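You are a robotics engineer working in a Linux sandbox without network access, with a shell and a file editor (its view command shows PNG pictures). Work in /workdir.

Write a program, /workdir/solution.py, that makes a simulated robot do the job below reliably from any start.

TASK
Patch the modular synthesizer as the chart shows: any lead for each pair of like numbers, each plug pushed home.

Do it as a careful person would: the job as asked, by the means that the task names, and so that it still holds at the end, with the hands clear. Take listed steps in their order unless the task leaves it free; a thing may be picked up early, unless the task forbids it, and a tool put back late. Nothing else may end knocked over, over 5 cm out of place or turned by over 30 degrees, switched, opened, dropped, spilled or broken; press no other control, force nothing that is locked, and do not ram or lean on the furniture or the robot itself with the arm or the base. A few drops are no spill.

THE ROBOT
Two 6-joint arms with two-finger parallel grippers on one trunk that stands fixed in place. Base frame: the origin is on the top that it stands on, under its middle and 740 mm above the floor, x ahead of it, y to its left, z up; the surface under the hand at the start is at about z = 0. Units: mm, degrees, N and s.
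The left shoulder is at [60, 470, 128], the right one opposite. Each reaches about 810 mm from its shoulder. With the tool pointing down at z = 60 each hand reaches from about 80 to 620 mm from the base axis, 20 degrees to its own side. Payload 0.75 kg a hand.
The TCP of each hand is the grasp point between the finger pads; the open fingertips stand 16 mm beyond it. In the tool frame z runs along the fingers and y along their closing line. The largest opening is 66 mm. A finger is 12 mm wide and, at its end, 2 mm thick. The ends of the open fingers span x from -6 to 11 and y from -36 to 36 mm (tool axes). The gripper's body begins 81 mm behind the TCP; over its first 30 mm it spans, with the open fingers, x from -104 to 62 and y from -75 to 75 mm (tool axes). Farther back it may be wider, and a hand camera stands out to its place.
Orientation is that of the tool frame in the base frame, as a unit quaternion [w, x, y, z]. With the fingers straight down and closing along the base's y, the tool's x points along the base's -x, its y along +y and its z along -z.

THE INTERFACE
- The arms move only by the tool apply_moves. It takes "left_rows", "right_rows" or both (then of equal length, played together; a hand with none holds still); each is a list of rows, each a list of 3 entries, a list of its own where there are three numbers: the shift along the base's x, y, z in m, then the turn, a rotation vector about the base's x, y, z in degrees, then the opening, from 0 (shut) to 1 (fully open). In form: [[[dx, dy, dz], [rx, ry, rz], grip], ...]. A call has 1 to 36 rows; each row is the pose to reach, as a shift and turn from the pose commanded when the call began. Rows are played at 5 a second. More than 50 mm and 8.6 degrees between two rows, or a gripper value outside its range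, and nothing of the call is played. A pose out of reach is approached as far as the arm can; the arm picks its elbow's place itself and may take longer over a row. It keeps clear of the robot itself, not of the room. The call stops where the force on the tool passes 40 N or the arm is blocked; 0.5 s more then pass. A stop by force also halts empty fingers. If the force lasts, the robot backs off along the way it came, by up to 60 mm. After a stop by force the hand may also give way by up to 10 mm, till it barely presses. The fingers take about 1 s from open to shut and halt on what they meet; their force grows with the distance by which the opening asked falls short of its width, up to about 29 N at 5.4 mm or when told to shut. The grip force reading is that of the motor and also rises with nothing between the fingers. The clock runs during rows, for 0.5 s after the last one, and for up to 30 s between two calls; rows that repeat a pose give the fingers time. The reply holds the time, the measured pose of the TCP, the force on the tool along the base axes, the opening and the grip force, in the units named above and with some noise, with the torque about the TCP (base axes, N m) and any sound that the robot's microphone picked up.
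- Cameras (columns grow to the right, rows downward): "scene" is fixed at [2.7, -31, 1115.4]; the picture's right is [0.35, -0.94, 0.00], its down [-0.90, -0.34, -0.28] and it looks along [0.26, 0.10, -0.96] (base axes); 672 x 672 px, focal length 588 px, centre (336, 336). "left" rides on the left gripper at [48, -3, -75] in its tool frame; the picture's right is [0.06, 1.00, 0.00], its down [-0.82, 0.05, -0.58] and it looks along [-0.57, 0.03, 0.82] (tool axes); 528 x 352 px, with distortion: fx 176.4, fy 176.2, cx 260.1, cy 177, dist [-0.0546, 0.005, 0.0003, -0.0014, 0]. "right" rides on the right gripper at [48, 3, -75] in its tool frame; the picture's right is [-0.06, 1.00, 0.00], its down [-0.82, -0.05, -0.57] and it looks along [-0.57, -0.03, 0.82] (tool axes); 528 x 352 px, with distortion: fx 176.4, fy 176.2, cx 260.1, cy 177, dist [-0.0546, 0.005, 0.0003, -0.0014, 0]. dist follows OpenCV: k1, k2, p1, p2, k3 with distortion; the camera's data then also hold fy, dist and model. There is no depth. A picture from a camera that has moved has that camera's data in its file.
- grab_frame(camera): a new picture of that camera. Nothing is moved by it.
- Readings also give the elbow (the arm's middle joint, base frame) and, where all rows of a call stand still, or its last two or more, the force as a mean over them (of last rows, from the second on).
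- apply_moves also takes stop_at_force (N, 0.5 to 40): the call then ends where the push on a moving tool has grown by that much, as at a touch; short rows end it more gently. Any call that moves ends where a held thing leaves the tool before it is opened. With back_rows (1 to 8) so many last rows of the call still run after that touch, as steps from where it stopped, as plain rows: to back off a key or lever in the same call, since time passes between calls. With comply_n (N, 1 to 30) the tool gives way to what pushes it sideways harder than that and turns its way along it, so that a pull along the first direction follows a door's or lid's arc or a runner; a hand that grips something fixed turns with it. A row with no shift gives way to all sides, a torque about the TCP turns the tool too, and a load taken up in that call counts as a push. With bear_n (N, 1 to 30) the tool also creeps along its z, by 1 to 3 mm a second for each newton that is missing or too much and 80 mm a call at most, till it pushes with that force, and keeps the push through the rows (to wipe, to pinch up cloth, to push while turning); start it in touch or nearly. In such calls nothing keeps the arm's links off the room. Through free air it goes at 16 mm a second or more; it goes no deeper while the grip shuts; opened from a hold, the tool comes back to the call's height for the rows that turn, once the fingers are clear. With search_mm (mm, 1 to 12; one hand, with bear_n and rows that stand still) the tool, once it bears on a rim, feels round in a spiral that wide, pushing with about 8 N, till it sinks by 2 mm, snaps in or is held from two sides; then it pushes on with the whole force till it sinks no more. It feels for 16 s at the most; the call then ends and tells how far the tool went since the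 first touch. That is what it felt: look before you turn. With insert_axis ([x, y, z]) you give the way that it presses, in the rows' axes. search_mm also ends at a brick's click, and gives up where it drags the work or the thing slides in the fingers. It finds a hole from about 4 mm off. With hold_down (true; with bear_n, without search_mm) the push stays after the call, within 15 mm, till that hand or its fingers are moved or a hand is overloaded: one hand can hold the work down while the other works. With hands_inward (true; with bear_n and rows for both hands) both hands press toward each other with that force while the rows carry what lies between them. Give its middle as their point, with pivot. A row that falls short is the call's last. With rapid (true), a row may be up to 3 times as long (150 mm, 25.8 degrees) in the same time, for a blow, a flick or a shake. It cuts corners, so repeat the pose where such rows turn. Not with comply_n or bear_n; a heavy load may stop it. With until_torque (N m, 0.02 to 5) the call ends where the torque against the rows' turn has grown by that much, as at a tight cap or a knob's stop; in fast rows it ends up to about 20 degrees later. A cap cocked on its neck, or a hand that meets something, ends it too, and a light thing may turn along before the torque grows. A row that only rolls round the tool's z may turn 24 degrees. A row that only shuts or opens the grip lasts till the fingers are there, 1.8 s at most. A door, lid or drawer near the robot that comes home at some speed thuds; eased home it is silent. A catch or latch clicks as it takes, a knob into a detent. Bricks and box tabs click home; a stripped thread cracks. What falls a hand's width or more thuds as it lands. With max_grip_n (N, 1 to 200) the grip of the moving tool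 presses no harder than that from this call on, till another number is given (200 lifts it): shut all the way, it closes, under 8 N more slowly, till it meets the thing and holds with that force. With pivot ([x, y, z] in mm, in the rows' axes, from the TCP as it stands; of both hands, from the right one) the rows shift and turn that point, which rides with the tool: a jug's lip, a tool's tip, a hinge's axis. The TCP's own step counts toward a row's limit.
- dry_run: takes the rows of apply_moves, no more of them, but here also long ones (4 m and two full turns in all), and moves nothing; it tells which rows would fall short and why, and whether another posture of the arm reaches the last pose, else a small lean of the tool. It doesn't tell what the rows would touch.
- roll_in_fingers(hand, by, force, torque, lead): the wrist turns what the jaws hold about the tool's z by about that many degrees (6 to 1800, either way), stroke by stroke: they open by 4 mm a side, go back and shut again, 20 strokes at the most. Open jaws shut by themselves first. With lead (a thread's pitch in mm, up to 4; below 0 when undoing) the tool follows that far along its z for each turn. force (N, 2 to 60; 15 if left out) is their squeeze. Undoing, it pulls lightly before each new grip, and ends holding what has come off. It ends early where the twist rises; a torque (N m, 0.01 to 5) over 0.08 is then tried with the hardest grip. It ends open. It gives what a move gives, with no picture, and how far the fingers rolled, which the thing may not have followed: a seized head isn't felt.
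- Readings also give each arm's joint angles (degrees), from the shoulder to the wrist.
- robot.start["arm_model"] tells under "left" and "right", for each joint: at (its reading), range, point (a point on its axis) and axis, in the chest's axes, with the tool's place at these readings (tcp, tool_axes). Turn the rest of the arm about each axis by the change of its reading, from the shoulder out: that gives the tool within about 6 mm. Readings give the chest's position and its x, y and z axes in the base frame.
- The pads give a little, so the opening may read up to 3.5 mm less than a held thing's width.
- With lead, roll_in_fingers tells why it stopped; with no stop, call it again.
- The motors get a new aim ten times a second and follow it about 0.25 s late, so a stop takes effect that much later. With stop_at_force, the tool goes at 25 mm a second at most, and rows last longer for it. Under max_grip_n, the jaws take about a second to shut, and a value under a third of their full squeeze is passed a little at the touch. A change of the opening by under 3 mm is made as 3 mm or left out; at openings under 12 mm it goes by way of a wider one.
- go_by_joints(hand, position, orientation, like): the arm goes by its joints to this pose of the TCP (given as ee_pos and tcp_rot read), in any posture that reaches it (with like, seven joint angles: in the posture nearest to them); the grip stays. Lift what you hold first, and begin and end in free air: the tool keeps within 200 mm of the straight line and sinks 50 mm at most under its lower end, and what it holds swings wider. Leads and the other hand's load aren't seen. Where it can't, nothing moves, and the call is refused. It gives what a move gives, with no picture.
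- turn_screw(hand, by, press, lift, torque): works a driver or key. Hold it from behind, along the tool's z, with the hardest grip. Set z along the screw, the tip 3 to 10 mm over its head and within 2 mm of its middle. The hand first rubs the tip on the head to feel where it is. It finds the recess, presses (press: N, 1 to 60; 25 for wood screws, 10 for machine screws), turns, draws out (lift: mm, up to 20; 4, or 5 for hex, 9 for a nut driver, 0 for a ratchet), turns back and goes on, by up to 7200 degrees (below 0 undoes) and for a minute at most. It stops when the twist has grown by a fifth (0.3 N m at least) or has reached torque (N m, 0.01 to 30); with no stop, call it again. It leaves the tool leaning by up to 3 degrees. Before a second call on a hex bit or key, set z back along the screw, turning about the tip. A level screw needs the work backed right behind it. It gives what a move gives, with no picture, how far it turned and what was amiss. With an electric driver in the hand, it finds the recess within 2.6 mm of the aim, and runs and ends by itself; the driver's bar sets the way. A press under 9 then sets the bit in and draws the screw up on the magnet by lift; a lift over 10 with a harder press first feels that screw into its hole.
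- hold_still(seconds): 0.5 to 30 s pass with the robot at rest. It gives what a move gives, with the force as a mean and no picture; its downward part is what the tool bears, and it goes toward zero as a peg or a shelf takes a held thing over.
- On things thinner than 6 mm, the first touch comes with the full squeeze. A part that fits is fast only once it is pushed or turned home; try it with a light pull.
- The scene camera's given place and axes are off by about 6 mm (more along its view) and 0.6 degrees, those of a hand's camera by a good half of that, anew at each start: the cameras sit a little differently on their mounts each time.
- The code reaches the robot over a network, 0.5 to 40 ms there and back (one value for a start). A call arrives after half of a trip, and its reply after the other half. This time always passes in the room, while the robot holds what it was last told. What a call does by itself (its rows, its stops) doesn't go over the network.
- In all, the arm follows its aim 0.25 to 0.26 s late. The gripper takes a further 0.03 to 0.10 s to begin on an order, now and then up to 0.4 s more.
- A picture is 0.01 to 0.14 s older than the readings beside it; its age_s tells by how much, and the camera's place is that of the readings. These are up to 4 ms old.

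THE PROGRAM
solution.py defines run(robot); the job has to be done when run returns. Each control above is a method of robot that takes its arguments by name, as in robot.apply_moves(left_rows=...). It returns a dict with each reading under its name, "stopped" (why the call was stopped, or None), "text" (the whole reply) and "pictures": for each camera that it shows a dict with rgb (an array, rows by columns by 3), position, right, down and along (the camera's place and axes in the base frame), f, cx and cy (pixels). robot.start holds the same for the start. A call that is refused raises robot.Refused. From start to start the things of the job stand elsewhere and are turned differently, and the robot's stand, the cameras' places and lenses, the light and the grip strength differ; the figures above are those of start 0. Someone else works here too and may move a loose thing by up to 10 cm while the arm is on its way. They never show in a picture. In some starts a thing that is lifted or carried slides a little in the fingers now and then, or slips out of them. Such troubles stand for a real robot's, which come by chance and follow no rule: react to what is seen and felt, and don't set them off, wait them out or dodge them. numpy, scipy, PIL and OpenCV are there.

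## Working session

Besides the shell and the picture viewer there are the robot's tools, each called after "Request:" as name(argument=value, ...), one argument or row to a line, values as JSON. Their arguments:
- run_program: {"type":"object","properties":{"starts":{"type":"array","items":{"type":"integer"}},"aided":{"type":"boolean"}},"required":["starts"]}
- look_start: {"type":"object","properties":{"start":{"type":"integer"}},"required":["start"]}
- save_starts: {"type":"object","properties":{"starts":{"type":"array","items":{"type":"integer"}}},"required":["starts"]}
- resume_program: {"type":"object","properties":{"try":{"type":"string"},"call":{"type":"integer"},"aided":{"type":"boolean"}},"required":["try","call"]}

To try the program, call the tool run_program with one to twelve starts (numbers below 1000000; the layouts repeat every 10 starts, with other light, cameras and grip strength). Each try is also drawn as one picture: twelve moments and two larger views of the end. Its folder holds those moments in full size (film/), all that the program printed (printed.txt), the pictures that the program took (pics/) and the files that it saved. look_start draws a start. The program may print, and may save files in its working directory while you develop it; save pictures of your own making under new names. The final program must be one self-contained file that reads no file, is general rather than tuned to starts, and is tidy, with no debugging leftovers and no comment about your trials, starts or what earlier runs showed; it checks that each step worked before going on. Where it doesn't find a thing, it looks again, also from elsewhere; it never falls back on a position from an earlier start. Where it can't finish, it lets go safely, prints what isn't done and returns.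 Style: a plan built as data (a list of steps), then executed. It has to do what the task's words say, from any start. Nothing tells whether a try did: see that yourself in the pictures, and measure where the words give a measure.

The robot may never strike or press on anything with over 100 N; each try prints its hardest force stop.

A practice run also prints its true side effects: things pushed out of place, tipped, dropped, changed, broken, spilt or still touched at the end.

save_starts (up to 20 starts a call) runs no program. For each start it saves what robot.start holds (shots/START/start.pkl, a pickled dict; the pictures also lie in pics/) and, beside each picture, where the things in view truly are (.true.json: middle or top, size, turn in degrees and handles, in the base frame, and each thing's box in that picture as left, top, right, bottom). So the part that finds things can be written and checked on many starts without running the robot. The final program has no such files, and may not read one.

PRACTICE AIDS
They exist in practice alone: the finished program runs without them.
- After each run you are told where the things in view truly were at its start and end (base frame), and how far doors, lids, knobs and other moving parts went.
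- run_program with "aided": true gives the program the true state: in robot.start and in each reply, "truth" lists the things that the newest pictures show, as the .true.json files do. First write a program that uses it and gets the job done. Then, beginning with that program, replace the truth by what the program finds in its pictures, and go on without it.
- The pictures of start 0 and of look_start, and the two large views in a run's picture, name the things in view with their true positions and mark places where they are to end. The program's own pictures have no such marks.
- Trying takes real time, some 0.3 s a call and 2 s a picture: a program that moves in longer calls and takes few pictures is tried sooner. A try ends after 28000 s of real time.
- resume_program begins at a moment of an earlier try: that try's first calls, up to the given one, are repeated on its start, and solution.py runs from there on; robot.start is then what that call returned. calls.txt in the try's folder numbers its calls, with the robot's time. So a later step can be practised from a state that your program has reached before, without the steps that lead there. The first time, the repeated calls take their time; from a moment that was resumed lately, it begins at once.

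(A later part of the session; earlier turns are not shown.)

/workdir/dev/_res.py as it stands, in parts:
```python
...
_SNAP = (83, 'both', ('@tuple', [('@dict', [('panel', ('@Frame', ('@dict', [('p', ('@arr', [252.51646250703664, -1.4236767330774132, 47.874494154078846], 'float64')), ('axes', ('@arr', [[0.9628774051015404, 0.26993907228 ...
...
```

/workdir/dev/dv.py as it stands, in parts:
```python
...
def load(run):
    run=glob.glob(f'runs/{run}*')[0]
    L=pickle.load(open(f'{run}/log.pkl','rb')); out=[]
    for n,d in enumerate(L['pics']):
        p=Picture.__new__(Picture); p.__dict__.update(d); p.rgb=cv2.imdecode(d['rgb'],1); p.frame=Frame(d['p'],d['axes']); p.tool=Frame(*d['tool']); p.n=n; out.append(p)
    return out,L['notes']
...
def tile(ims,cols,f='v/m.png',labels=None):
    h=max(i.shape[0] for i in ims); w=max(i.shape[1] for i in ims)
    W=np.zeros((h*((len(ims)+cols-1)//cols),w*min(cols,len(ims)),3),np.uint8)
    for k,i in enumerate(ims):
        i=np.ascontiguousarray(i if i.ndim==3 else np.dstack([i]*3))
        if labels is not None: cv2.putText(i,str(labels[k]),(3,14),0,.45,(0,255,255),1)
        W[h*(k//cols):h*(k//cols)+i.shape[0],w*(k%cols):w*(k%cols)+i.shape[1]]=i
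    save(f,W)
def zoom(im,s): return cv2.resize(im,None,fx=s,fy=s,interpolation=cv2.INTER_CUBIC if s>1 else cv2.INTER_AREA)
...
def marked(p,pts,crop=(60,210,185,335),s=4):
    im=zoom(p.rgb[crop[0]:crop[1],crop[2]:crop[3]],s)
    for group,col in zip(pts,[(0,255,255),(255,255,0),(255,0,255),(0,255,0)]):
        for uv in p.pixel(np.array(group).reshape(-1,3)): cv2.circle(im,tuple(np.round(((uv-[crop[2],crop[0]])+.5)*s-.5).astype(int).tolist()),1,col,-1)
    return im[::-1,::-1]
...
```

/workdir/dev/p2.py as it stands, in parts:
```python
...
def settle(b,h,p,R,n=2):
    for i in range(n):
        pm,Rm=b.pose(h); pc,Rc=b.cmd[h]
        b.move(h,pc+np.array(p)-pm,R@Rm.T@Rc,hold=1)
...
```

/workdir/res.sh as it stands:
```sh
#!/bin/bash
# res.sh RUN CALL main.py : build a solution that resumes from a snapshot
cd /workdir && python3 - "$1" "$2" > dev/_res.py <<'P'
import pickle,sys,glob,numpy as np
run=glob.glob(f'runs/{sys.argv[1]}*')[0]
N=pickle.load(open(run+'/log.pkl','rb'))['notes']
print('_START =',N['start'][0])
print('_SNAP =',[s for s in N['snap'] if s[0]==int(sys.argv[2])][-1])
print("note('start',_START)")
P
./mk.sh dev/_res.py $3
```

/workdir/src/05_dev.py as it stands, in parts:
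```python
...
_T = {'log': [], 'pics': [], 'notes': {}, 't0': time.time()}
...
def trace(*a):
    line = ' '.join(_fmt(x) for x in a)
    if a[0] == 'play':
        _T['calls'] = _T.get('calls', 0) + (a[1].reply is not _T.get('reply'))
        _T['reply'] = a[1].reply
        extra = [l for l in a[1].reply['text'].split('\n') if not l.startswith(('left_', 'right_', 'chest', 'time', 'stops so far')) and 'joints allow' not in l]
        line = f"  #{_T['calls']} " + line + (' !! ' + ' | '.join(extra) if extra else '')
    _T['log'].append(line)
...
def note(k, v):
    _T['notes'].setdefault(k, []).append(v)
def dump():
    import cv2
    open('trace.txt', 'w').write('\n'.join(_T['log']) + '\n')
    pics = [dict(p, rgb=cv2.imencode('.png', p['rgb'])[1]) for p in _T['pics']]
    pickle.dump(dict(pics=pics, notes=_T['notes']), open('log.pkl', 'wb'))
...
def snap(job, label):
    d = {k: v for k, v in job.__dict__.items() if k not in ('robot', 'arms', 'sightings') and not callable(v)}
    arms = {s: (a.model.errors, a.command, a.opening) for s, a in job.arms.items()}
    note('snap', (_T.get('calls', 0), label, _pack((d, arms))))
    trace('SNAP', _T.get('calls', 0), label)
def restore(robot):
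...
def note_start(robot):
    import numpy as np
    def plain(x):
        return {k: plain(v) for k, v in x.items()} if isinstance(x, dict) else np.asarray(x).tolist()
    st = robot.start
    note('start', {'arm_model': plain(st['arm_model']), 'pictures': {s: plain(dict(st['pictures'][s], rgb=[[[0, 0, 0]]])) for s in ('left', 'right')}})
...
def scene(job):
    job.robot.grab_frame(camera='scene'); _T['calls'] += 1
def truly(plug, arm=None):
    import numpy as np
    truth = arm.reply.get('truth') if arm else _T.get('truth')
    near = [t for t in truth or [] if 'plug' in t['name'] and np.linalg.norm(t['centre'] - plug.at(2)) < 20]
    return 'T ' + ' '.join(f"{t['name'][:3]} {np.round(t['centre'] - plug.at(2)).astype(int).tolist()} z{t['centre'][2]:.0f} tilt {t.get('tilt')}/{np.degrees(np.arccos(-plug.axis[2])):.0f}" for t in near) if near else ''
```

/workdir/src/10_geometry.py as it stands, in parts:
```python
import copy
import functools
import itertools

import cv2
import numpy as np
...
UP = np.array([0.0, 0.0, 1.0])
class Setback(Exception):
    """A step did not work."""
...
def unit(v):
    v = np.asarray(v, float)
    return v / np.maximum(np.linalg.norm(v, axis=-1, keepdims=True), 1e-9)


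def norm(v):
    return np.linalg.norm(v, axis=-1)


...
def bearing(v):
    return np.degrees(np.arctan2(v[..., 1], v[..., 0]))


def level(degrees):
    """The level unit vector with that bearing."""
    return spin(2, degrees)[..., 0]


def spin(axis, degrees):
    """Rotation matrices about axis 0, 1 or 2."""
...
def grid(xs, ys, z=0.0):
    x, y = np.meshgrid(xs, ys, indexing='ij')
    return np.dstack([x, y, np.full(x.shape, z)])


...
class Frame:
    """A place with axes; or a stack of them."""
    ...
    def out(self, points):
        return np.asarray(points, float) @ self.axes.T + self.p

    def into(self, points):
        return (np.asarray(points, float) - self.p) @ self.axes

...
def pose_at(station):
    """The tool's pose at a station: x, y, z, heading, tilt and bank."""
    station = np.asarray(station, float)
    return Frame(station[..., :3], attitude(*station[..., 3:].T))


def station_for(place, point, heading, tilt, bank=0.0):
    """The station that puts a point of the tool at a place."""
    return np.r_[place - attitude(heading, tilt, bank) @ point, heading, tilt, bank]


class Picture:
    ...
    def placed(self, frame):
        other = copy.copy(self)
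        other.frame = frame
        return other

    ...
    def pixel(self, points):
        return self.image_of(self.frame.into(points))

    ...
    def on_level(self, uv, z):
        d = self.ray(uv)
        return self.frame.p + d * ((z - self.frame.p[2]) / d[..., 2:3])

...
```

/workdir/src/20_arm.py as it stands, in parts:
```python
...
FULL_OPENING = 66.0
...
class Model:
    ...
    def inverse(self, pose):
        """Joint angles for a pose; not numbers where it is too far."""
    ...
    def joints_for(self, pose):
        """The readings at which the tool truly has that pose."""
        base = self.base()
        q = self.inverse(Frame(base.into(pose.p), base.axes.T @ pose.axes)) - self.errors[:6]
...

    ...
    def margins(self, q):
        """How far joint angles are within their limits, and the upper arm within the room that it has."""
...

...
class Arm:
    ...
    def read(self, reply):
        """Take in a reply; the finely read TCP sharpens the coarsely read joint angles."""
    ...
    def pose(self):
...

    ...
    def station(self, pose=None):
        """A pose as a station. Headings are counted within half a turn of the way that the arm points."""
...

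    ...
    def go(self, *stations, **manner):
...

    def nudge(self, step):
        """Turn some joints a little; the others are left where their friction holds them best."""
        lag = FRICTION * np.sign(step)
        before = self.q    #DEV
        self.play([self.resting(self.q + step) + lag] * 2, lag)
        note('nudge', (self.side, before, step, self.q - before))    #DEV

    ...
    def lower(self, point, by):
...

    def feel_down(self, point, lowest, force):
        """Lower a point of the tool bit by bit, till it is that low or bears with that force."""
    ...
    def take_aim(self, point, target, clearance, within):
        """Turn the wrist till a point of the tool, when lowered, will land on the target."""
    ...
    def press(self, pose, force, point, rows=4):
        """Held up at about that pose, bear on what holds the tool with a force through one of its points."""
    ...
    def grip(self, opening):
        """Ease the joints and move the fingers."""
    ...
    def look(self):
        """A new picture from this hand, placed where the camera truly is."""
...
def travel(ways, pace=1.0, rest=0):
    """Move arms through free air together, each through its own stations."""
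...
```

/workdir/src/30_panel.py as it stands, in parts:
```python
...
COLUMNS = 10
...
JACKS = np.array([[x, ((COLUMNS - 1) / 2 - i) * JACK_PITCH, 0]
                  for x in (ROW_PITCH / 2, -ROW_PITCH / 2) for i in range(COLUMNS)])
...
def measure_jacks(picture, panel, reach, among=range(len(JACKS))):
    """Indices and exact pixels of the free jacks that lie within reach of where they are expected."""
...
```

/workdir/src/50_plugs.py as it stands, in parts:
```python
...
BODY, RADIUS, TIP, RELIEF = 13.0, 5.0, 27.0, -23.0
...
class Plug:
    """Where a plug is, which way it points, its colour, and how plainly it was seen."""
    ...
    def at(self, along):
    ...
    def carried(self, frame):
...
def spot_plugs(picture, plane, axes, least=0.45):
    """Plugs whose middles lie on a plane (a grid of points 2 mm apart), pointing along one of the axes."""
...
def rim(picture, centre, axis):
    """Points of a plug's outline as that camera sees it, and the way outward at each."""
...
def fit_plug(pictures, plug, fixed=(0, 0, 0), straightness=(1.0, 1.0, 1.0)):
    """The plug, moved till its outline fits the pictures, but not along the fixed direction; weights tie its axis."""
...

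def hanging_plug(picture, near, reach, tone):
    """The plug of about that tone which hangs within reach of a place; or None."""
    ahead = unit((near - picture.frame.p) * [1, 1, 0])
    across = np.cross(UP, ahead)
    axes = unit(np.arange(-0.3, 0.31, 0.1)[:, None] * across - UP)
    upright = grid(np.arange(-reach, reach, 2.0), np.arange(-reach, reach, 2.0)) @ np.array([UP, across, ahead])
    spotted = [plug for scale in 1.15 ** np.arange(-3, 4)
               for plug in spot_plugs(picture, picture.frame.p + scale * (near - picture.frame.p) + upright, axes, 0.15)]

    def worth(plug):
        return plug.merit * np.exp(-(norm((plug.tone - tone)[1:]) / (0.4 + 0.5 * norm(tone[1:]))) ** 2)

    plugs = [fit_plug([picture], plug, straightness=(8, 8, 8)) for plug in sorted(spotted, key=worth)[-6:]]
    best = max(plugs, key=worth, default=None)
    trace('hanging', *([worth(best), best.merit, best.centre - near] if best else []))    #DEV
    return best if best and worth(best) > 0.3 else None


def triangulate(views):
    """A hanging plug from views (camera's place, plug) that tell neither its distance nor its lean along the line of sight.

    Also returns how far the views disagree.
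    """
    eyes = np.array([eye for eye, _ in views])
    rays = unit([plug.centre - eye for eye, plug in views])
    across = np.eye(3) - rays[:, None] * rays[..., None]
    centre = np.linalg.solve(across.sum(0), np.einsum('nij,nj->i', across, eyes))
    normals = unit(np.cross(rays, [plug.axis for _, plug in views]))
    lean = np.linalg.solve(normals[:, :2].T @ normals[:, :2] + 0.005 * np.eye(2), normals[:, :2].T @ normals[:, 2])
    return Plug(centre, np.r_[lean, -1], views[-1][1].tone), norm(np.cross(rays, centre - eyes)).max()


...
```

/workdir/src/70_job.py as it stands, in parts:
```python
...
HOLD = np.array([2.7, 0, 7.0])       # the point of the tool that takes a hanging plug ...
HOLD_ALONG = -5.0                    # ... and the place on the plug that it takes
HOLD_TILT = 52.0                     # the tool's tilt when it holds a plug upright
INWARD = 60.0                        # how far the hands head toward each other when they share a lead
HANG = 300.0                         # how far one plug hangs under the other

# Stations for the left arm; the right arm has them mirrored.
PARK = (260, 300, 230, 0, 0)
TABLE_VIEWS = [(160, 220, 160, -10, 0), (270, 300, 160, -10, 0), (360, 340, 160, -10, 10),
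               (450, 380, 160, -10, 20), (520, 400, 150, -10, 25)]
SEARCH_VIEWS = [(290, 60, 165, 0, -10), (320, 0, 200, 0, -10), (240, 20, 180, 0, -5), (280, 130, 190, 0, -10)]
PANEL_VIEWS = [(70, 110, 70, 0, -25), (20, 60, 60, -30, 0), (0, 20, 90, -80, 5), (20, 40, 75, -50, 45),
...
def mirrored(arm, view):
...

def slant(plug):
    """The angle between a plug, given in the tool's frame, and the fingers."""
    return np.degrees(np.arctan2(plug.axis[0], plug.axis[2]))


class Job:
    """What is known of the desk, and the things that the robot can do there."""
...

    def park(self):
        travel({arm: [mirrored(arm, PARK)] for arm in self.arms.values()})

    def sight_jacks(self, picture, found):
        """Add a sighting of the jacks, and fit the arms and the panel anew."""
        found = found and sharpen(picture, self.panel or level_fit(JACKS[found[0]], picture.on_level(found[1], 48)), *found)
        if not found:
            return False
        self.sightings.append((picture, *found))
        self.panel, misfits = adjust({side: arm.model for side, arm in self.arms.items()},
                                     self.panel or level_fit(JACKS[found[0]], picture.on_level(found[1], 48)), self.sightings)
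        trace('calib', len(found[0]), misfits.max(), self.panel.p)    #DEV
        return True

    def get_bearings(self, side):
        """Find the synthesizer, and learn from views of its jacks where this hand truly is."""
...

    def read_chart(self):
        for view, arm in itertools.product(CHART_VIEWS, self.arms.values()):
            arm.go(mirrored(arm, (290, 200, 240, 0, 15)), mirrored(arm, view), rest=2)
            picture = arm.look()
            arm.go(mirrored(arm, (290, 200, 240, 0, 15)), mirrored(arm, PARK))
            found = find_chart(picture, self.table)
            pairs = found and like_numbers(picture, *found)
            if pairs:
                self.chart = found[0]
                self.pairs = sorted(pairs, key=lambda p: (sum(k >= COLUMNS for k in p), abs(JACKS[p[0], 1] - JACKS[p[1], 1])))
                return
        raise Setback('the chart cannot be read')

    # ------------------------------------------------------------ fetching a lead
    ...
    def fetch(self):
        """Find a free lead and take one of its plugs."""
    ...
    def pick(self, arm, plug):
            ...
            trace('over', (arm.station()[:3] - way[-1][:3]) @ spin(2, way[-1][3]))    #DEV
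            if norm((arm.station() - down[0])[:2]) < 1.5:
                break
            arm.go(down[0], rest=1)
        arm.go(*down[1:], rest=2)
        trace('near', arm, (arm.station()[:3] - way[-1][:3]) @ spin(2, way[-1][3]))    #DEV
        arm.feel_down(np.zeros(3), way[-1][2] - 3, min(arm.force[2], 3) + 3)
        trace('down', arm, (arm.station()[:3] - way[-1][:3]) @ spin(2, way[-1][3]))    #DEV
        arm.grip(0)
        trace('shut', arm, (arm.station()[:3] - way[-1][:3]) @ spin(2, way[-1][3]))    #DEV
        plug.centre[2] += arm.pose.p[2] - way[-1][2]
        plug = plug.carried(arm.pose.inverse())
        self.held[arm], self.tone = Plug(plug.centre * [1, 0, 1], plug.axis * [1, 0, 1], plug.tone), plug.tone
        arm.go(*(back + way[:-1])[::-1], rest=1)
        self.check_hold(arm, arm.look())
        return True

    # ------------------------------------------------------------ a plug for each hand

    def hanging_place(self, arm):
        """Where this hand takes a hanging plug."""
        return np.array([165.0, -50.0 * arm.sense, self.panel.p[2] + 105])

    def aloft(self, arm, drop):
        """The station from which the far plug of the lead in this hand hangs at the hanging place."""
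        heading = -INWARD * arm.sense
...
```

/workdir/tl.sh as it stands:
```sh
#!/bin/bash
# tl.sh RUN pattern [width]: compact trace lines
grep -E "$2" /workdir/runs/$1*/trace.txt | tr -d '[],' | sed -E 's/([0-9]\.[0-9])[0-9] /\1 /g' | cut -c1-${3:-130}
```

```bash
cd /workdir && cp -r src src_ctx4 && python3 - <<'E'
import re
s=open('src/70_job.py').read()
a=s.index("    # ------------------------------------------------------------ a plug for each hand")
s=s[:a]+'''    def take_lead(self, number):
        """Have a lead by one of its plugs, and with neither end in a jack."""
        (arm, jack), _ = self.ends(number)
        if jack in self.seated:
            self.pull_out(arm, jack, self.come_over(number))
        elif not self.held:
            self.fetch()

    # ------------------------------------------------------------ a plug for each hand

    def hanging_place(self, arm):
        """Where this hand takes a hanging plug."""
        return np.array([165.0, -50.0 * arm.sense, self.panel.p[2] + 105])

    def aloft(self, arm):
        """The station from which the far plug of the lead in this hand hangs at the other hand's hanging place."""
        heading = -INWARD * arm.sense
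        return station_for(self.hanging_place(self.other(arm)) + HANG * UP - 55 * level(heading), HOLD, heading, 35)

    def beside(self, arm, place, ahead, aside, above):
        """A station near a hanging plug."""
        heading = -INWARD * arm.sense
        return station_for(place + spin(2, heading) @ [ahead, aside * arm.sense, above], HOLD, heading, HOLD_TILT)

    def calm(self, arm, place):
        """Let the lead that hangs about there lean on a finger, which stops its swing."""
        by = functools.partial(self.beside, arm, place)
        arm.go(by(-60, 0, 60), by(15, 0, 60), by(15, 55, 30), rest=4)
        arm.go(*[by(15, aside, 30) for aside in (48, *np.arange(42, 20, -2.4))], by(10, 0, 35), by(-45, 0, 60), rest=2)

    def watch(self, arm, near):
        """A view of the plug that hangs about there, as the mean over one swing; and how far it swings."""
        pictures = []
        for pause in (0, SWING_TIME / 3, SWING_TIME / 3):
            time.sleep(pause)
            pictures.append(arm.look())
        eye = pictures[0].frame.p
        seen = [plug for plug in (hanging_plug(picture, near, self.tone) for picture in pictures) if plug]
        note('hang', ([p.n for p in pictures], near, self.tone))    #DEV
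        if not seen:
            raise Setback('no plug is seen hanging')
        places = eye + unit([plug.centre - eye for plug in seen]) * norm(near - eye)
        mean = Plug(places.mean(0), np.mean([plug.axis for plug in seen], axis=0), seen[0].tone)
        return (eye, mean), norm(places - mean.centre).max()

    def grasp_for(self, arm, plug):
        """The station for taking a hanging plug. A steep hand is banked, so that its bracket passes beside the cord."""
        heading = -INWARD * arm.sense
        x, y, z = plug.axis @ spin(2, heading)
        tilt, bank = HOLD_TILT + np.degrees(np.arcsin(x)), np.degrees(np.arctan2(y, -z))
        tilt, bank = (np.clip(tilt, 47, 78), np.clip(bank, -8, 8)) if tilt > 42 else (max(tilt, 20), np.copysign(22, bank))
        return station_for(plug.at(HOLD_ALONG) + 1.5 * level(heading), HOLD, heading, tilt, bank)

    def take_hanging(self, arm):
        """Take the hanging plug so that it can be put in upright."""
        place = self.hanging_place(arm)
        for allowed in (3, 4, 6):
            self.calm(arm, place)
            front, swing = self.watch(arm, place)
            arm.go(self.beside(arm, place, -45, 75, 60), rest=2)
            side, other_swing = self.watch(arm, front[1].centre)
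            plug, doubt = triangulate([front, side])
            trace('hangs', plug.centre - self.hanging_place(arm), np.degrees(plug.axis @ spin(2, -INWARD * arm.sense))[:2], swing, other_swing, doubt, truly(plug))    #DEV
            if doubt < 3 and norm(plug.centre - place) < 45:
                place = plug.centre
                if max(swing, other_swing) < allowed:
                    break
        else:
            raise Setback('the lead does not hang still')
        grasp = self.grasp_for(arm, plug)
        arm.go(self.beside(arm, place, -45, 0, 20), grasp - np.r_[30 * level(grasp[3]), 0, 0, 0])
        arm.settle(grasp, 2.5)
        self.take_hold(arm, plug)

    def take_hold(self, arm, plug):
        """Shut the fingers on a plug."""
        arm.grip(0)
        trace('shut', arm.width)    #DEV
        if not holds_plug(arm):
            raise Setback('the fingers have missed a plug')
        plug = plug.carried(arm.pose.inverse())
        self.held[arm] = Plug(plug.centre * [1, 0, 1], plug.axis * [1, 0, 1], plug.tone)

    def take_other_end(self, _):
        """Let the lead hang from one hand, and take its far plug with the other."""
        if len(self.held) == 2:
            return
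        first, = self.held
        second = self.other(first)
        second.opening = FULL_OPENING
        ready = self.beside(second, self.hanging_place(second), -110, 0, 60)
        if first.pose.p[2] < 400:
            travel({first: [mirrored(first, (290, 250, 380, -40, 10)), mirrored(first, (210, 160, 460, -55, 30)), self.aloft(first)],
                    second: [mirrored(second, PARK), mirrored(second, (230, 170, 230, -30, 15)), ready]})
        else:
            second.go(second.station() - np.r_[40 * level(ready[3]), 0, 0, 0], ready)
        self.take_hanging(second)
        snap(self, 'one')    #DEV
        travel({arm: [mirrored(arm, HALF_WAY)] for arm in self.held})

    def check_holds(self, _):
        """Let each hand look at the other's plug. One that sits badly is let hang, to be taken anew."""
        travel({arm: [mirrored(arm, FACE_TO_FACE)] for arm in self.held}, rest=2)
        pictures = {arm: arm.look() for arm in self.held}
        for arm, was in list(self.held.items()):
            self.check_hold(arm, pictures[arm])
            note('face', (pictures[arm].n, pictures[self.other(arm)].n, self.held[arm].centre, self.held[arm].axis, self.tone))    #DEV
        for arm, plug in self.held.items():
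            if not 44 < slant(plug) < 59:
                other = self.other(arm)
                travel({arm: [mirrored(arm, HALF_WAY), station_for(self.hanging_place(arm) + 30 * UP, HOLD, -INWARD * arm.sense, 65)],
                        other: [mirrored(other, HALF_WAY), self.aloft(other)]})
                arm.grip(FULL_OPENING)
                raise Setback('a plug sits badly in the fingers')
        snap(self, 'both')    #DEV

    def check_hold(self, arm, picture):
        """Measure anew how the plug sits in the fingers."""
        was, camera = self.held[arm], arm.model.camera()
        if not holds_plug(arm):
            raise Setback('a plug has slipped out')
        plug = fit_plug([picture.placed(camera)], was, unit(was.at(BODY) - camera.p), (100, 1, 100))
        trace('hold', plug.merit, plug.at(HOLD_ALONG) - HOLD, plug.centre - was.centre, slant(plug), plug.axis[1], arm.width, truly(plug.carried(arm.pose)))    #DEV
        note('hold', (picture.n, was.centre, was.axis, plug.centre, plug.axis, self.tone))    #DEV
        self.held[arm] = plug

    # ------------------------------------------------------------ plugging in

    def ends(self, number):
        """The arm and the jack for each end of a pair, in the order of plugging in: back row and outer side first."""
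        ends = zip(self.arms.values(), sorted(self.pairs[number], key=lambda k: -JACKS[k, 1]))
        return sorted(ends, key=lambda end: (end[1] >= COLUMNS, -end[0].sense * JACKS[end[1], 1]))

    def check_panel(self, _=None):
        """Look down on the jacks with both hands."""
        travel({arm: [np.r_[self.panel.out([-30, 100 * arm.sense, 150]), -15 * arm.sense, 15, 0]] for arm in self.arms.values()}, rest=2)
        for arm in self.arms.values():
            picture = arm.look()
            indices, pixels = measure_jacks(picture, self.panel, 6)
            trace('free', indices, (picture.on_level(pixels, self.panel.p[2]) - self.panel.out(JACKS[indices])).mean(0) if len(indices) else '')    #DEV

    def over_jack(self, arm, place, heading):
        """The station that holds this hand's plug upright with its tip at a place."""
        plug = self.held.get(arm, WELL_HELD)
        return station_for(place, plug.at(TIP), heading, slant(plug), -np.degrees(np.clip(plug.axis[1], -0.04, 0.04)))

    def heading_for(self, arm, place, skew):
        """A heading that much askew to the rows, or as near to that as the arm reaches with its wrist well bent."""
        for tried in sorted(range(-19, 46, 4), key=lambda angle: abs(angle - skew)):
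            heading = bearing(self.panel.axes[:, 0]) - tried * arm.sense
            q = arm.model.joints_for(pose_at([self.over_jack(arm, place + z * UP, heading) for z in (110, -25)]))
            if q[:, 4].min() > 25 and arm.model.margins(q).min() > 1:
                return heading
        raise Setback('a jack is out of reach')

    def come_over(self, number):
        """Bring one hand over the first jack of a pair, and the other to wait beside it. Returns the first's heading."""
        (a, j), (b, k) = self.ends(number)
        place = self.panel.out(JACKS[j])
        wait = self.panel.out([JACKS[k, 0] + 30, JACKS[j, 1] + b.sense * max(175, abs(JACKS[j, 1] - JACKS[k, 1])), 0])
        heading, aside = self.heading_for(a, place, 5), self.heading_for(b, wait, 21)
        trace('patch', j, k, bearing(self.panel.axes[:, 0]), heading, aside)    #DEV
        travel({a: [self.over_jack(a, place + z * UP, heading) for z in (110, 50)],
                b: [self.over_jack(b, wait + z * UP, aside) for z in (110, 70)]})
        return heading

    def feel_for_jack(self, arm, place, heading):
        """Dip the plug at the likeliest spot, again and again, till its tip sinks in. Tells whether it did."""
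        frame, tip = Frame(place, spin(2, heading)), self.held[arm].at(TIP)
        spots = grid(np.arange(-8, 8.1, 0.5), np.arange(-4, 4.1, 0.5))
        likeliest, untried = np.zeros(3), np.ones(spots.shape[:2])
        for _ in range(10):
            chance = untried * (1 + norm((spots - likeliest) / [3.0, 1.5, 1]) ** 2) ** -2.5
            aim = spots.reshape(-1, 3)[ndi.gaussian_filter(chance, 2).argmax()]
            arm.take_aim(tip, frame.out(aim), 3, 0.5)
            arm.lower(tip, max(frame.into(arm.pose.out(tip))[2] - 2.5, 1.8))
            arm.feel_down(tip, place[2] - 4.5, 6)
            landed = frame.into(arm.pose.out(tip))
            trace('peck', aim[:2], landed, arm.force)    #DEV
            note('peck', (None, place, heading, landed, arm.force))    #DEV
            if landed[2] < -3:
                return True
            # A tip that lands late is nearer to the camera than was thought.
            sight = frame.into(arm.pose.out(arm.model.camera().p)) - landed
            likeliest[0] = np.clip(0.5 * (landed[2] + 0.5) * sight[0] / sight[2], -5, 5)
            untried *= 1 - 0.85 * np.exp(-(norm((spots - landed)[..., :2]) / 1.3) ** 4)
            arm.lower(tip, -8)
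        return False

    def bear(self, arm, heading, forces, far_enough):
        """Push a plug down, or pull it up, with rising force and without canting it. Tells whether it snapped."""
        plug, sideways = self.held[arm], np.zeros(3)
        start = arm.pose.out(plug.at(TIP))
        for force in forces:
            upright = pose_at(self.over_jack(arm, arm.pose.out(plug.at(TIP)), heading))
            arm.press(upright, sideways - force * UP, plug.at(BODY))
            sideways += 0.5 * arm.force * [1, 1, 0]
            moved, snapped = arm.pose.out(plug.at(TIP)) - start, 'snap' in arm.reply.get('heard', '')
            trace('push', force, moved @ spin(2, heading), arm.station()[5], arm.force, arm.reply.get('heard'), truly(self.held[arm].carried(arm.pose), arm))    #DEV
            if snapped or abs(moved[2]) > far_enough or norm(moved[:2]) > 7:
                break
        arm.press(arm.pose, np.zeros(3), HOLD, rows=2)
        return snapped

    def take_standing(self, arm, place, heading, height):
        """Shut the fingers, that high over the panel, on a plug that stands in its jack."""
        grasp = station_for(place + height * UP, HOLD, heading, HOLD_TILT)
        arm.opening = 22
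        arm.go(backed_off(grasp))
        arm.settle(grasp, 1.5)
        arm.grip(0)
        self.held[arm] = Plug(place + BODY * UP, -UP).carried(arm.pose.inverse())

    def let_go(self, arm):
        arm.grip(22)
        del self.held[arm]
        arm.go(backed_off(arm.station()), rest=1)

    def plug_in(self, arm, jack, heading):
        for _ in range(2):
            place = self.panel.out(JACKS[jack])
            arm.go(self.over_jack(arm, place + (12 if jack < COLUMNS else 9) * UP, heading), rest=2)
            picture = arm.look()
            self.check_hold(arm, picture)
            note('hover', (picture.n, jack, self.held[arm].centre, self.held[arm].axis))    #DEV
            indices, pixels = measure_jacks(picture, self.panel, 5, [jack])
            if len(indices):
                trace('jack', picture.on_level(pixels[0], place[2]) - place)    #DEV
                place = picture.on_level(pixels[0], place[2])
            if self.feel_for_jack(arm, place, heading):
                break
        else:
            raise Setback('a plug does not find its jack')
        snapped = self.bear(arm, heading, (10, 19, 24, 28), 13)
        self.let_go(arm)
        picture = arm.look()
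        note('seated', (picture.n, jack, self.tone))    #DEV
        plug = fit_plug([picture], Plug(place + 13 * UP, -UP), level(heading), (20, 20, 20))
        trace('seated', jack, snapped, plug.merit, plug.centre - place, truly(plug))    #DEV
        if not snapped:
            self.take_standing(arm, place, heading, 45)
            self.bear(arm, heading, (10, 19, 25, 30, 34), 20)
            self.let_go(arm)
        self.seated.add(jack)
        arm.go(arm.station() + np.r_[90 * UP, 0, 0, 0])
        arm.opening = FULL_OPENING
        arm.go(mirrored(arm, (250, 170, 230, 0, 15)), mirrored(arm, PARK))

    def pull_out(self, arm, jack, heading):
        place = self.panel.out(JACKS[jack])
        self.take_standing(arm, place, heading, BODY - HOLD_ALONG + 2)
        self.bear(arm, heading, (-8, -15, -22, -28, -33), 14)
        if not holds_plug(arm) or arm.pose.out(self.held[arm].at(TIP))[2] < place[2] - 2:
            self.let_go(arm)
            raise Setback('a plug does not come out')
        self.seated.remove(jack)
        arm.go(self.over_jack(arm, place + 110 * UP, heading))

    def plug_first(self, number):
        (arm, jack), _ = self.ends(number)
        self.plug_in(arm, jack, self.come_over(number))
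        snap(self, 'half')    #DEV

    def plug_second(self, number):
        _, (arm, jack) = self.ends(number)
        place = self.panel.out(JACKS[jack])
        heading = self.heading_for(arm, place, 5)
        arm.go(self.over_jack(arm, place + 60 * UP, heading))
        self.plug_in(arm, jack, heading)
        scene(self)    #DEV
        snap(self, 'done')    #DEV

    # ------------------------------------------------------------ after a setback

    def recover(self):
        """Find out what the hands still hold, and lift them clear."""
        for arm in self.arms.values():
            arm.grip(0 if arm in self.held and holds_plug(arm) else max(arm.width, 22))
            if not holds_plug(arm):
                self.held.pop(arm, None)
            here = arm.station()
            if here[2] < self.panel.p[2] + 90:
                arm.go(np.r_[here[:2], self.panel.p[2] + 130, here[3:]])


# ---------------------------------------------------------------- the plan

Step = collections.namedtuple('Step', 'action subject restart')    # restart: the step to go back to after a setback
PATCHING = (Job.take_lead, Job.take_other_end, Job.check_holds, Job.check_panel, Job.plug_first, Job.plug_second)
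TRIES = 8


def make_plan():
    survey = [(Job.park, None), (Job.get_bearings, 'left'), (Job.get_bearings, 'right'), (Job.read_chart, None)]
    plan = [Step(action, subject, n) for n, (action, subject) in enumerate(survey)]
    for number in range(COLUMNS):
        plan += [Step(action, number, len(plan)) for action in PATCHING]
    return plan


def execute(job, plan, n=0):
    setbacks = collections.Counter()
    while n < len(plan):
        step = plan[n]
        try:
            if not (step.action in PATCHING and job.seated.issuperset(job.pairs[step.subject])):
                step.action(job, step.subject)
            n += 1
        except (Setback, job.robot.Refused) as trouble:
            trace('SETBACK', step.action.__name__, step.subject, trouble)    #DEV
            scene(job)    #DEV
            setbacks[step.restart] += 1
            if setbacks[step.restart] == TRIES or sum(setbacks.values()) > _T.get('patience', 99):
                raise
            job.recover()
            snap(job, 'recovered')    #DEV
            n = step.restart
'''
s=s.replace("""def slant(plug):""","""def backed_off(station):
    return station + np.r_[20 * UP - 25 * level(station[3]), 0, 0, 0]


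def holds_plug(arm):
    return 7 < arm.width < 11


def slant(plug):""")
s=s.replace("""HANG = 300.0 ""","""WELL_HELD = Plug(HOLD - HOLD_ALONG * spin(1, HOLD_TILT) @ UP, spin(1, HOLD_TILT) @ UP)
SWING_TIME = 1.05                    # of a hanging lead
HANG = 300.0 """)
s=s.replace("PARK = (260, 300, 230, 0, 0)\n","PARK = (260, 300, 230, 0, 0)\nHALF_WAY = (180, 85, 315, -48, 42)\nFACE_TO_FACE = (230, 68, 220, -45, 50)\n")
s=s.replace("def park(self):","def park(self, _=None):").replace("def read_chart(self):","def read_chart(self, _):")
s=s.replace("(320, 0, 200, 0, -10), ","(300, 20, 175, 0, 0), ")
s=s.replace("""                return
        raise Setback('the chart cannot""","""                snap(self, 'chart')    #DEV
                return
        raise Setback('the chart cannot""")
a=s.index("        arm.grip(0)\n        trace('shut', arm, (arm"); b=s.index("        return True\n\n    def take_lead")
s=s[:a]+"""        plug.centre[2] += arm.pose.p[2] - way[-1][2]
        self.take_hold(arm, plug)
        self.tone = plug.tone
        arm.go(*(back + way[:-1])[::-1])
"""+s[b:]
open('src/70_job.py','w').write(s)

s=open('src/10_geometry.py').read()
s=s.replace("import copy\n","import collections\nimport copy\n").replace("import itertools\n","import itertools\nimport time\n")
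open('src/10_geometry.py','w').write(s)

s=open('src/20_arm.py').read()
s=s.replace("""    def nudge(self, step):""","""    def settle(self, station, within):
        \"\"\"Go gently to a station, and again if the hand comes to rest too far off it.\"\"\"
        for _ in range(4):
            self.go(station, pace=0.5, rest=2)
            trace('settle', self.pose.p - station[:3])    #DEV
            if norm(self.pose.p - station[:3]) < within:
                break

    def nudge(self, step):""")
open('src/20_arm.py','w').write(s)

s=open('src/50_plugs.py').read()
a=s.index("def hanging_plug"); b=s.index("def triangulate")
s=s[:a]+'''def hanging_plug(picture, near, tone):
    """The plug of about that tone which hangs near a place; or None."""
    eye = picture.frame.p
    ahead = unit((near - eye) * [1, 1, 0])
    across = np.cross(UP, ahead)
    axes = unit(np.tan(np.radians(np.arange(-42, 43, 7)))[:, None] * across - UP)
    upright = grid(np.arange(-46, 46, 2.0), np.arange(-46, 46, 2.0)) @ np.array([UP, across, ahead])
    spotted = [plug for scale in 1.13 ** np.arange(-2, 3)
               for plug in spot_plugs(picture, eye + scale * (near - eye) + upright, axes, 0.1)]

    def worth(plug):
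        astray = norm(np.cross(unit(plug.centre - eye), near - eye))
        return plug.merit * np.exp(-(norm((plug.tone - tone)[1:]) / (0.4 + 0.5 * norm(tone[1:]))) ** 2 - (astray / 50) ** 2)

    plugs = [fit_plug([picture], plug, straightness=(8, 8, 8)) for plug in sorted(spotted, key=worth)[-4:]]
    best = max(plugs, key=worth, default=None)
    trace('hanging', *([worth(best), best.merit, best.centre - near] if best else []))    #DEV
    return best if best and worth(best) > 0.2 else None


'''+s[b:]
open('src/50_plugs.py','w').write(s)
E
cat > dev/p12.py <<'E'

def run(robot):
    _T['patience']=4
    try:
        if '_SNAP' in globals():
            job=restore(robot); n=4
            if _SNAP[1]=='half': n=4+6*[i for i,p in enumerate(job.pairs) if not job.seated.issuperset(p)][0]+5
        else:
            note_start(robot); job=Job(robot); n=0
        execute(job,make_plan(),n)
    except (Setback,robot.Refused) as e: trace('END',e); print(e)
    finally: dump()
E
./res.sh 034_start0 598 dev/p12.py && echo ok
```

```text
ok
```

Request:
resume_program(
  try="034_start0",
  call=598,
  aided=true,
)

```text
start 0: the program ran to its end; ended at 1148 s after 378 calls; force stops 0; side effects: none; picture: runs/035_start0/film.png
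truly, at the start (base frame, mm): red patch lead middle [206.0, 391.0, 4.0]; red plug middle [173.0, 282.0, 5.0], turned 168.0 degrees; red plug middle [206.0, 285.0, 5.0], turned 167.0 degrees; orange patch lead middle [245.0, 397.0, 2.0]; orange plug middle [247.0, 290.0, 5.0], turned 39.0 degrees; orange plug middle [277.0, 289.0, 5.0], turned -178.0 degrees; yellow patch lead middle [315.0, 416.0, 2.0]; yellow plug middle [311.0, 306.0, 5.0], turned 21.0 degrees; yellow plug middle [343.0, 310.0, 5.0], turned 36.0 degrees; green patch lead middle [374.0, 411.0, 2.0]; green plug middle [371.0, 301.0, 5.0], turned 160.0 degrees; green plug middle [404.0, 305.0, 5.0], turned 172.0 degrees; blue patch lead middle [512.0, 447.0, 2.0]; blue plug middle [474.0, 344.0, 5.0], turned 74.0 degrees; blue plug middle [507.0, 337.0, 5.0], turned 14.0 degrees; purple patch lead middle [209.0, -331.0, 2.0]
truly, at the end (base frame, mm): red patch lead middle [299.0, 83.0, 98.0]; red plug middle [234.0, 66.0, 61.0], turned -163.0 degrees; red plug middle [247.0, 36.0, 61.0], turned -113.0 degrees; orange patch lead middle [352.0, -44.0, 90.0]; orange plug middle [284.0, -52.0, 61.0], turned -169.0 degrees; orange plug middle [296.0, -82.0, 61.0], turned -109.0 degrees; yellow patch lead middle [269.0, 156.0, 98.0]; yellow plug middle [197.0, 154.0, 61.0], turned -156.0 degrees; yellow plug middle [222.0, 95.0, 61.0], turned -110.0 degrees; green patch lead middle [261.0, 115.0, 103.0]; green plug middle [210.0, 125.0, 61.0], turned -160.0 degrees; green plug middle [185.0, 80.0, 61.0], turned -91.0 degrees; blue patch lead middle [275.0, 37.0, 106.0]; blue plug middle [198.0, 50.0, 61.0], turned -166.0 degrees; blue plug middle [235.0, -38.0, 61.0], turned -86.0 degrees; purple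 patch lead middle [330.0, 9.0, 95.0]
```

```bash
cd /workdir; ./tl.sh 035_start0 '^(hang|hold|patch|jack|peck|push|seated|free|SETBACK|END|settle|pick)' 140
```

```text
pick 0.8 364.8 -231.5 5.4 0.0 -99.7 -38.0 0.0
hanging 0.4 0.6 7.6 -8.9 -6.67
hanging 0.4 0.6 7.1 -8.2 -6.27
hanging 0.4 0.6 7.6 -8.9 -6.67
hanging 0.4 0.5 -1.7 7.5 2.9
hanging 0.4 0.5 -1.7 7.9 2.9
hanging 0.3 0.5 -1.6 7.5 1.97
hangs -0.1 3.0 -0.0 -0.2 -1.8 0.0 0.5 0.6 
settle 1.4 -0.0 -1.42
hold 0.3 -5.7 0.4 3.1 -0.8 0.4 -0.2 51.8 -0.0 9.1 
hold 0.2 -2.2 0.1 -2.9 -1.7 0.1 -0.6 51.7 -0.0 9.1 
free 3 4 10 11 12 13 14 16 17 18 0.3 -0.4 -0.0
free 2 3 4 5 6 7 9 10 11 12 13 14 16 17 18 19 0.0 -0.6 -0.0
patch 18 17 22.4 27.4 1.45
hold 0.2 -5.8 0.3 3.1 -0.0 -0.0 -0.0 51.8 0.0 9.1 
jack 0.1 0.0 0.0
peck 0.0 0.0 1.1 0.5 -4.5 0.2 -0.5 3.9
push 10 -1.1 -0.2 -3.7 -1.1 2.6 3.9 6.2 None 
push 19 -1.7 -0.1 -9.8 -1.3 2.9 5.2 13.9 snap 
seated 18 True 0.2 -0.0 0.1 13.5 
hold 0.3 -2.2 0.3 -2.9 0.0 0.2 -0.0 51.7 0.0 9.1 
jack -0.4 -0.4 0.0
peck 0.0 0.0 0.2 0.7 -4.5 -0.2 4.2 3.3
push 10 -0.0 0.1 -9.8 0.2 1.4 -9.4 8.5 snap 
seated 17 True 0.4 -0.0 0.0 13.5 
pick 0.7 475.3 346.5 5.4 0.0 79.6 -38.0 0.0
hanging 0.7 0.8 1.3 0.1 -6.6
hanging 0.7 0.7 1.2 -0.1 -6.35
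hanging 0.7 0.8 1.3 0.1 -6.54
hanging 0.7 0.7 -0.9 -0.0 -3.58
hanging 0.6 0.7 -0.9 0.2 -3.87
hanging 0.7 0.7 -0.9 0.1 -3.73
hangs -1.1 -4.2 -5.4 0.1 1.4 0.0 0.0 1.6 T blu 0 0 -1 z149 tilt 2/1
settle -0.3 -0.2 -2.19
hold 0.5 -4.1 0.1 4.0 -0.1 0.1 -0.0 51.7 0.0 8.7 T blu -2 -2 -3 z203 tilt 4/2
hold 0.4 -2.0 0.4 -2.5 -1.1 0.5 -0.3 52.2 0.0 9.1 T blu 2 -1 -3 z204 tilt 3/3
free 3 4 10 11 12 13 14 16 0.3 -0.4 -0.0
free 2 3 4 5 6 9 10 11 12 13 14 16 19 0.5 -0.1 -0.0
patch 13 16 22.4 17.4 35.45
hold 0.5 -4.0 0.1 4.1 0.2 0.0 0.0 51.7 0.0 8.7 T blu -1 -1 -2 z83 tilt 2/0
jack -0.3 -0.3 0.0
peck 0.0 0.0 -0.8 -0.9 -0.2 -0.6 3.2 7.2
peck 0.5 0.0 1.9 0.3 -4.6 0.0 0.8 3.5
push 10 -0.4 -0.1 -6.8 0.7 0.7 -5.7 6.8 None T blu -1 -2 -2 z64 tilt 1/1
push 19 -0.9 -0.3 -10.0 0.3 -0.1 -1.0 17.9 snap T blu 0 -1 -2 z61 tilt 1/0
seated 13 True 0.7 0.0 -0.0 12.7 T blu 1 -1 -2 z61 tilt 1/0
hold 0.4 -1.9 0.4 -2.5 0.0 -0.0 0.0 52.2 0.0 9.1 T blu 1 -1 -2 z85 tilt 1/0
jack 0.0 0.2 0.0
peck 0.0 0.0 1.0 -0.4 -0.7 -2.2 -4.5 7.4
peck -0.5 0.0 -0.2 0.0 -6.3 -1.2 -0.4 4.8
push 10 -0.2 -0.3 -2.1 -0.4 1.1 5.7 8.7 None T blu 1 -1 -3 z66 tilt 2/1
push 19 -0.0 -0.1 -7.6 -0.6 1.4 4.5 14.8 snap T blu 1 -1 -2 z61 tilt 2/0
seated 16 True 0.7 0.1 -0.2 11.8 T blu 1 -1 -1 z61 tilt 1/0
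pick 0.7 436.2 -200.3 5.4 0.0 -88.0 -38.0 0.0
hanging 0.7 0.8 0.8 -4.4 -1.96
hanging 0.7 0.8 1.0 -4.7 -2.2
hanging 0.7 0.8 0.9 -4.6 -2.09
hanging 0.4 0.5 -2.8 -14.3 -7.14
hanging 0.4 0.5 -2.8 -13.2 -6.55
hanging 0.4 0.5 -2.8 -13.5 -6.67
hangs -4.7 4.4 2.9 0.4 -2.2 0.0 0.0 0.4 
settle 0.4 -0.4 -0.85
hold 0.4 -4.0 0.3 4.5 -0.9 0.3 -0.3 51.9 0.0 9.1 
hold 0.4 0.5 0.0 -2.8 -1.3 0.0 -0.4 52.5 0.0 9.1 
free 3 10 11 12 14 16 0.0 -0.3 -0.0
free 2 3 4 6 9 10 11 12 13 14 16 19 0.4 -0.5 -0.0
patch 10 14 22.4 17.4 43.45
hold 0.3 0.2 0.0 -2.9 -0.3 -0.0 -0.1 52.5 0.0 9.1 
jack -0.3 -0.1 0.0
peck 0.0 0.0 -0.2 -0.4 -4.5 -1.4 2.1 6.3
push 10 -0.2 0.1 -3.5 0.6 0.8 -2.9 9.1 None 
push 19 -0.3 0.3 -5.1 0.3 0.1 -0.9 18.5 None 
push 24 -0.5 0.1 -9.0 0.5 0.5 -1.8 20.1 None 
push 28 -0.6 0.4 -15.5 0.6 0.7 -2.1 20.4 None 
seated 10 False 0.5 0.1 -0.3 13.4 
settle -0.4 0.3 -0.89
push 10 0.0 -0.3 -0.1 -0.2 -0.6 -1.2 9.1 None 
push 19 0.0 -0.5 -0.1 -0.2 -0.2 -1.6 18.9 None 
push 25 -0.2 -0.1 -4.3 0.2 0.4 -1.1 18.6 snap 
hold 0.3 -4.1 0.3 4.5 -0.1 -0.0 -0.0 51.9 -0.0 9.1 
jack 0.0 0.2 0.0
peck 0.0 0.0 2.1 -0.3 -4.2 -2.6 -4.5 7.2
push 10 -0.3 0.3 -5.0 -0.3 -0.6 2.6 10.9 None 
push 19 -0.6 0.0 -10.8 -0.1 -0.5 1.0 19.3 snap 
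seated 14 True 0.6 -0.1 0.2 13.3 
pick 0.0 529.7 -216.0 5.4 0.2 -81.0 -38.0 0.0
pick 0.3 524.5 -217.3 5.4 0.0 -80.6 -38.0 0.0
hanging 0.5 0.7 -0.1 -0.1 1.53
hanging 0.5 0.7 -0.1 -0.1 1.49
hanging 0.5 0.7 -0.2 -0.0 1.54
hanging 0.2 0.2 -3.9 12.3 8.29
hanging 0.2 0.2 -3.9 12.7 8.53
hanging 0.2 0.2 -3.9 12.5 8.39
hangs -3.8 6.0 6.1 0.8 -2.0 0.0 0.0 0.8 
settle 0.4 -1.4 -0.81
hold 0.3 -6.8 0.3 3.0 -1.8 0.3 -0.6 51.9 -0.0 8.7 
hold 0.2 0.8 0.0 -2.8 0.1 0.0 0.0 52.0 0.0 9.1 
free 10 11 12 15 0.0 -0.2 -0.0
free 2 3 4 6 8 9 10 11 12 13 16 19 -0.0 -0.4 -0.0
patch 19 11 22.4 27.4 1.45
hold 0.2 -6.8 0.3 3.0 -0.0 -0.0 -0.0 51.9 0.0 8.7 
jack 0.0 0.3 0.0
peck 0.0 0.0 0.8 -0.1 -5.2 0.4 -2.2 4.3
push 10 -0.6 -0.0 -3.0 0.1 2.4 2.9 7.0 None 
push 19 -0.4 0.0 -4.1 0.4 1.6 1.7 16.7 None 
push 24 -1.0 -0.1 -10.4 -0.0 4.7 5.8 16.6 snap 
seated 19 True 0.6 0.0 -0.0 12.1 
hold 0.3 0.9 0.2 -2.8 0.0 0.1 0.0 52.0 0.0 9.1 
jack -0.3 -0.6 0.0
peck 0.0 0.0 -0.3 0.5 -4.5 -0.7 0.8 5.5
push 10 -0.2 0.1 -3.7 0.2 -0.3 -5.8 7.2 None 
push 19 -0.3 -0.1 -8.1 -0.0 1.0 -1.5 13.9 snap 
seated 11 True 0.6 0.0 -0.0 12.7 
```

View /workdir/runs/035_start0/film.png

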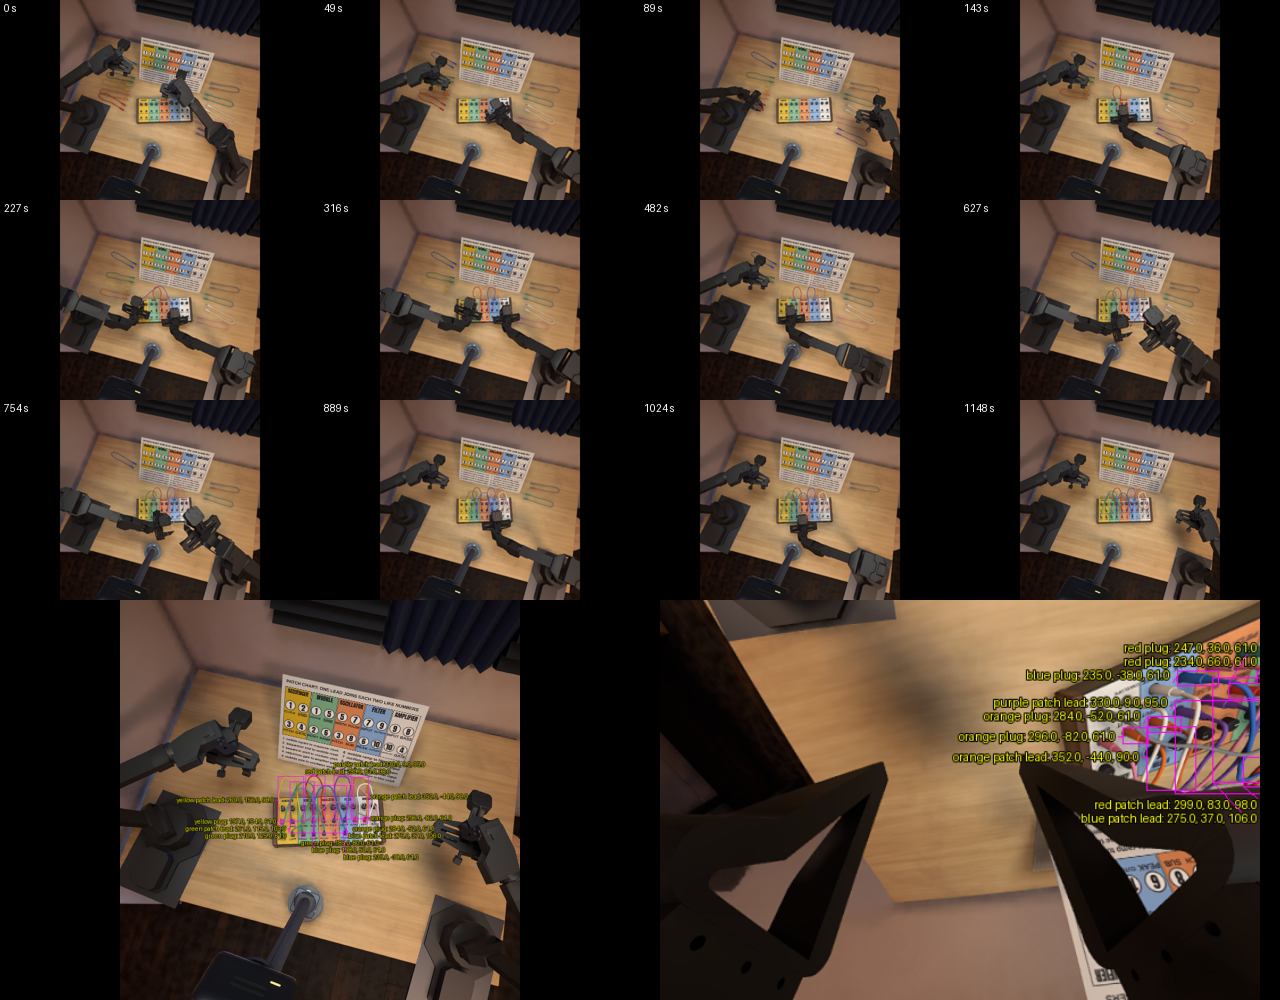

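```bash
cd /workdir && cat > dev/t41.py <<'E'
import sys; sys.path.insert(0,'dev')
from dv import *
P,N=load('035_start0')
ims=[];lab=[]
for own,oth,c,a,t in N['face']:
    g=Plug(c,a).carried(P[own].tool); p=P[oth]
    u,v=p.pixel(g.centre).astype(int)
    ims.append(marked(p,[rim(p,g.centre,g.axis)[0],[g.at(TIP)]],(v-40,v+40,u-30,u+30),3)); lab.append(oth)
tile(ims,8,'v/a.png',lab)
ids=[p.n for p in P if p.who=='pick'][-2:]+[N['hang'][-1][0][0],N['face'][2][0],[p.n for p in P if p.who=='check_panel'][-2],N['hover'][-1][0]]
tile([zoom(P[i].rgb[::-1,::-1],480/528) for i in ids],3,'v/b.png',ids)
a,b=cv2.imread('v/a.png'),cv2.imread('v/b.png'); cv2.imwrite('v/m.png',np.vstack([a,b]))
E
python3 dev/t41.py
```

```text
(no output)
```

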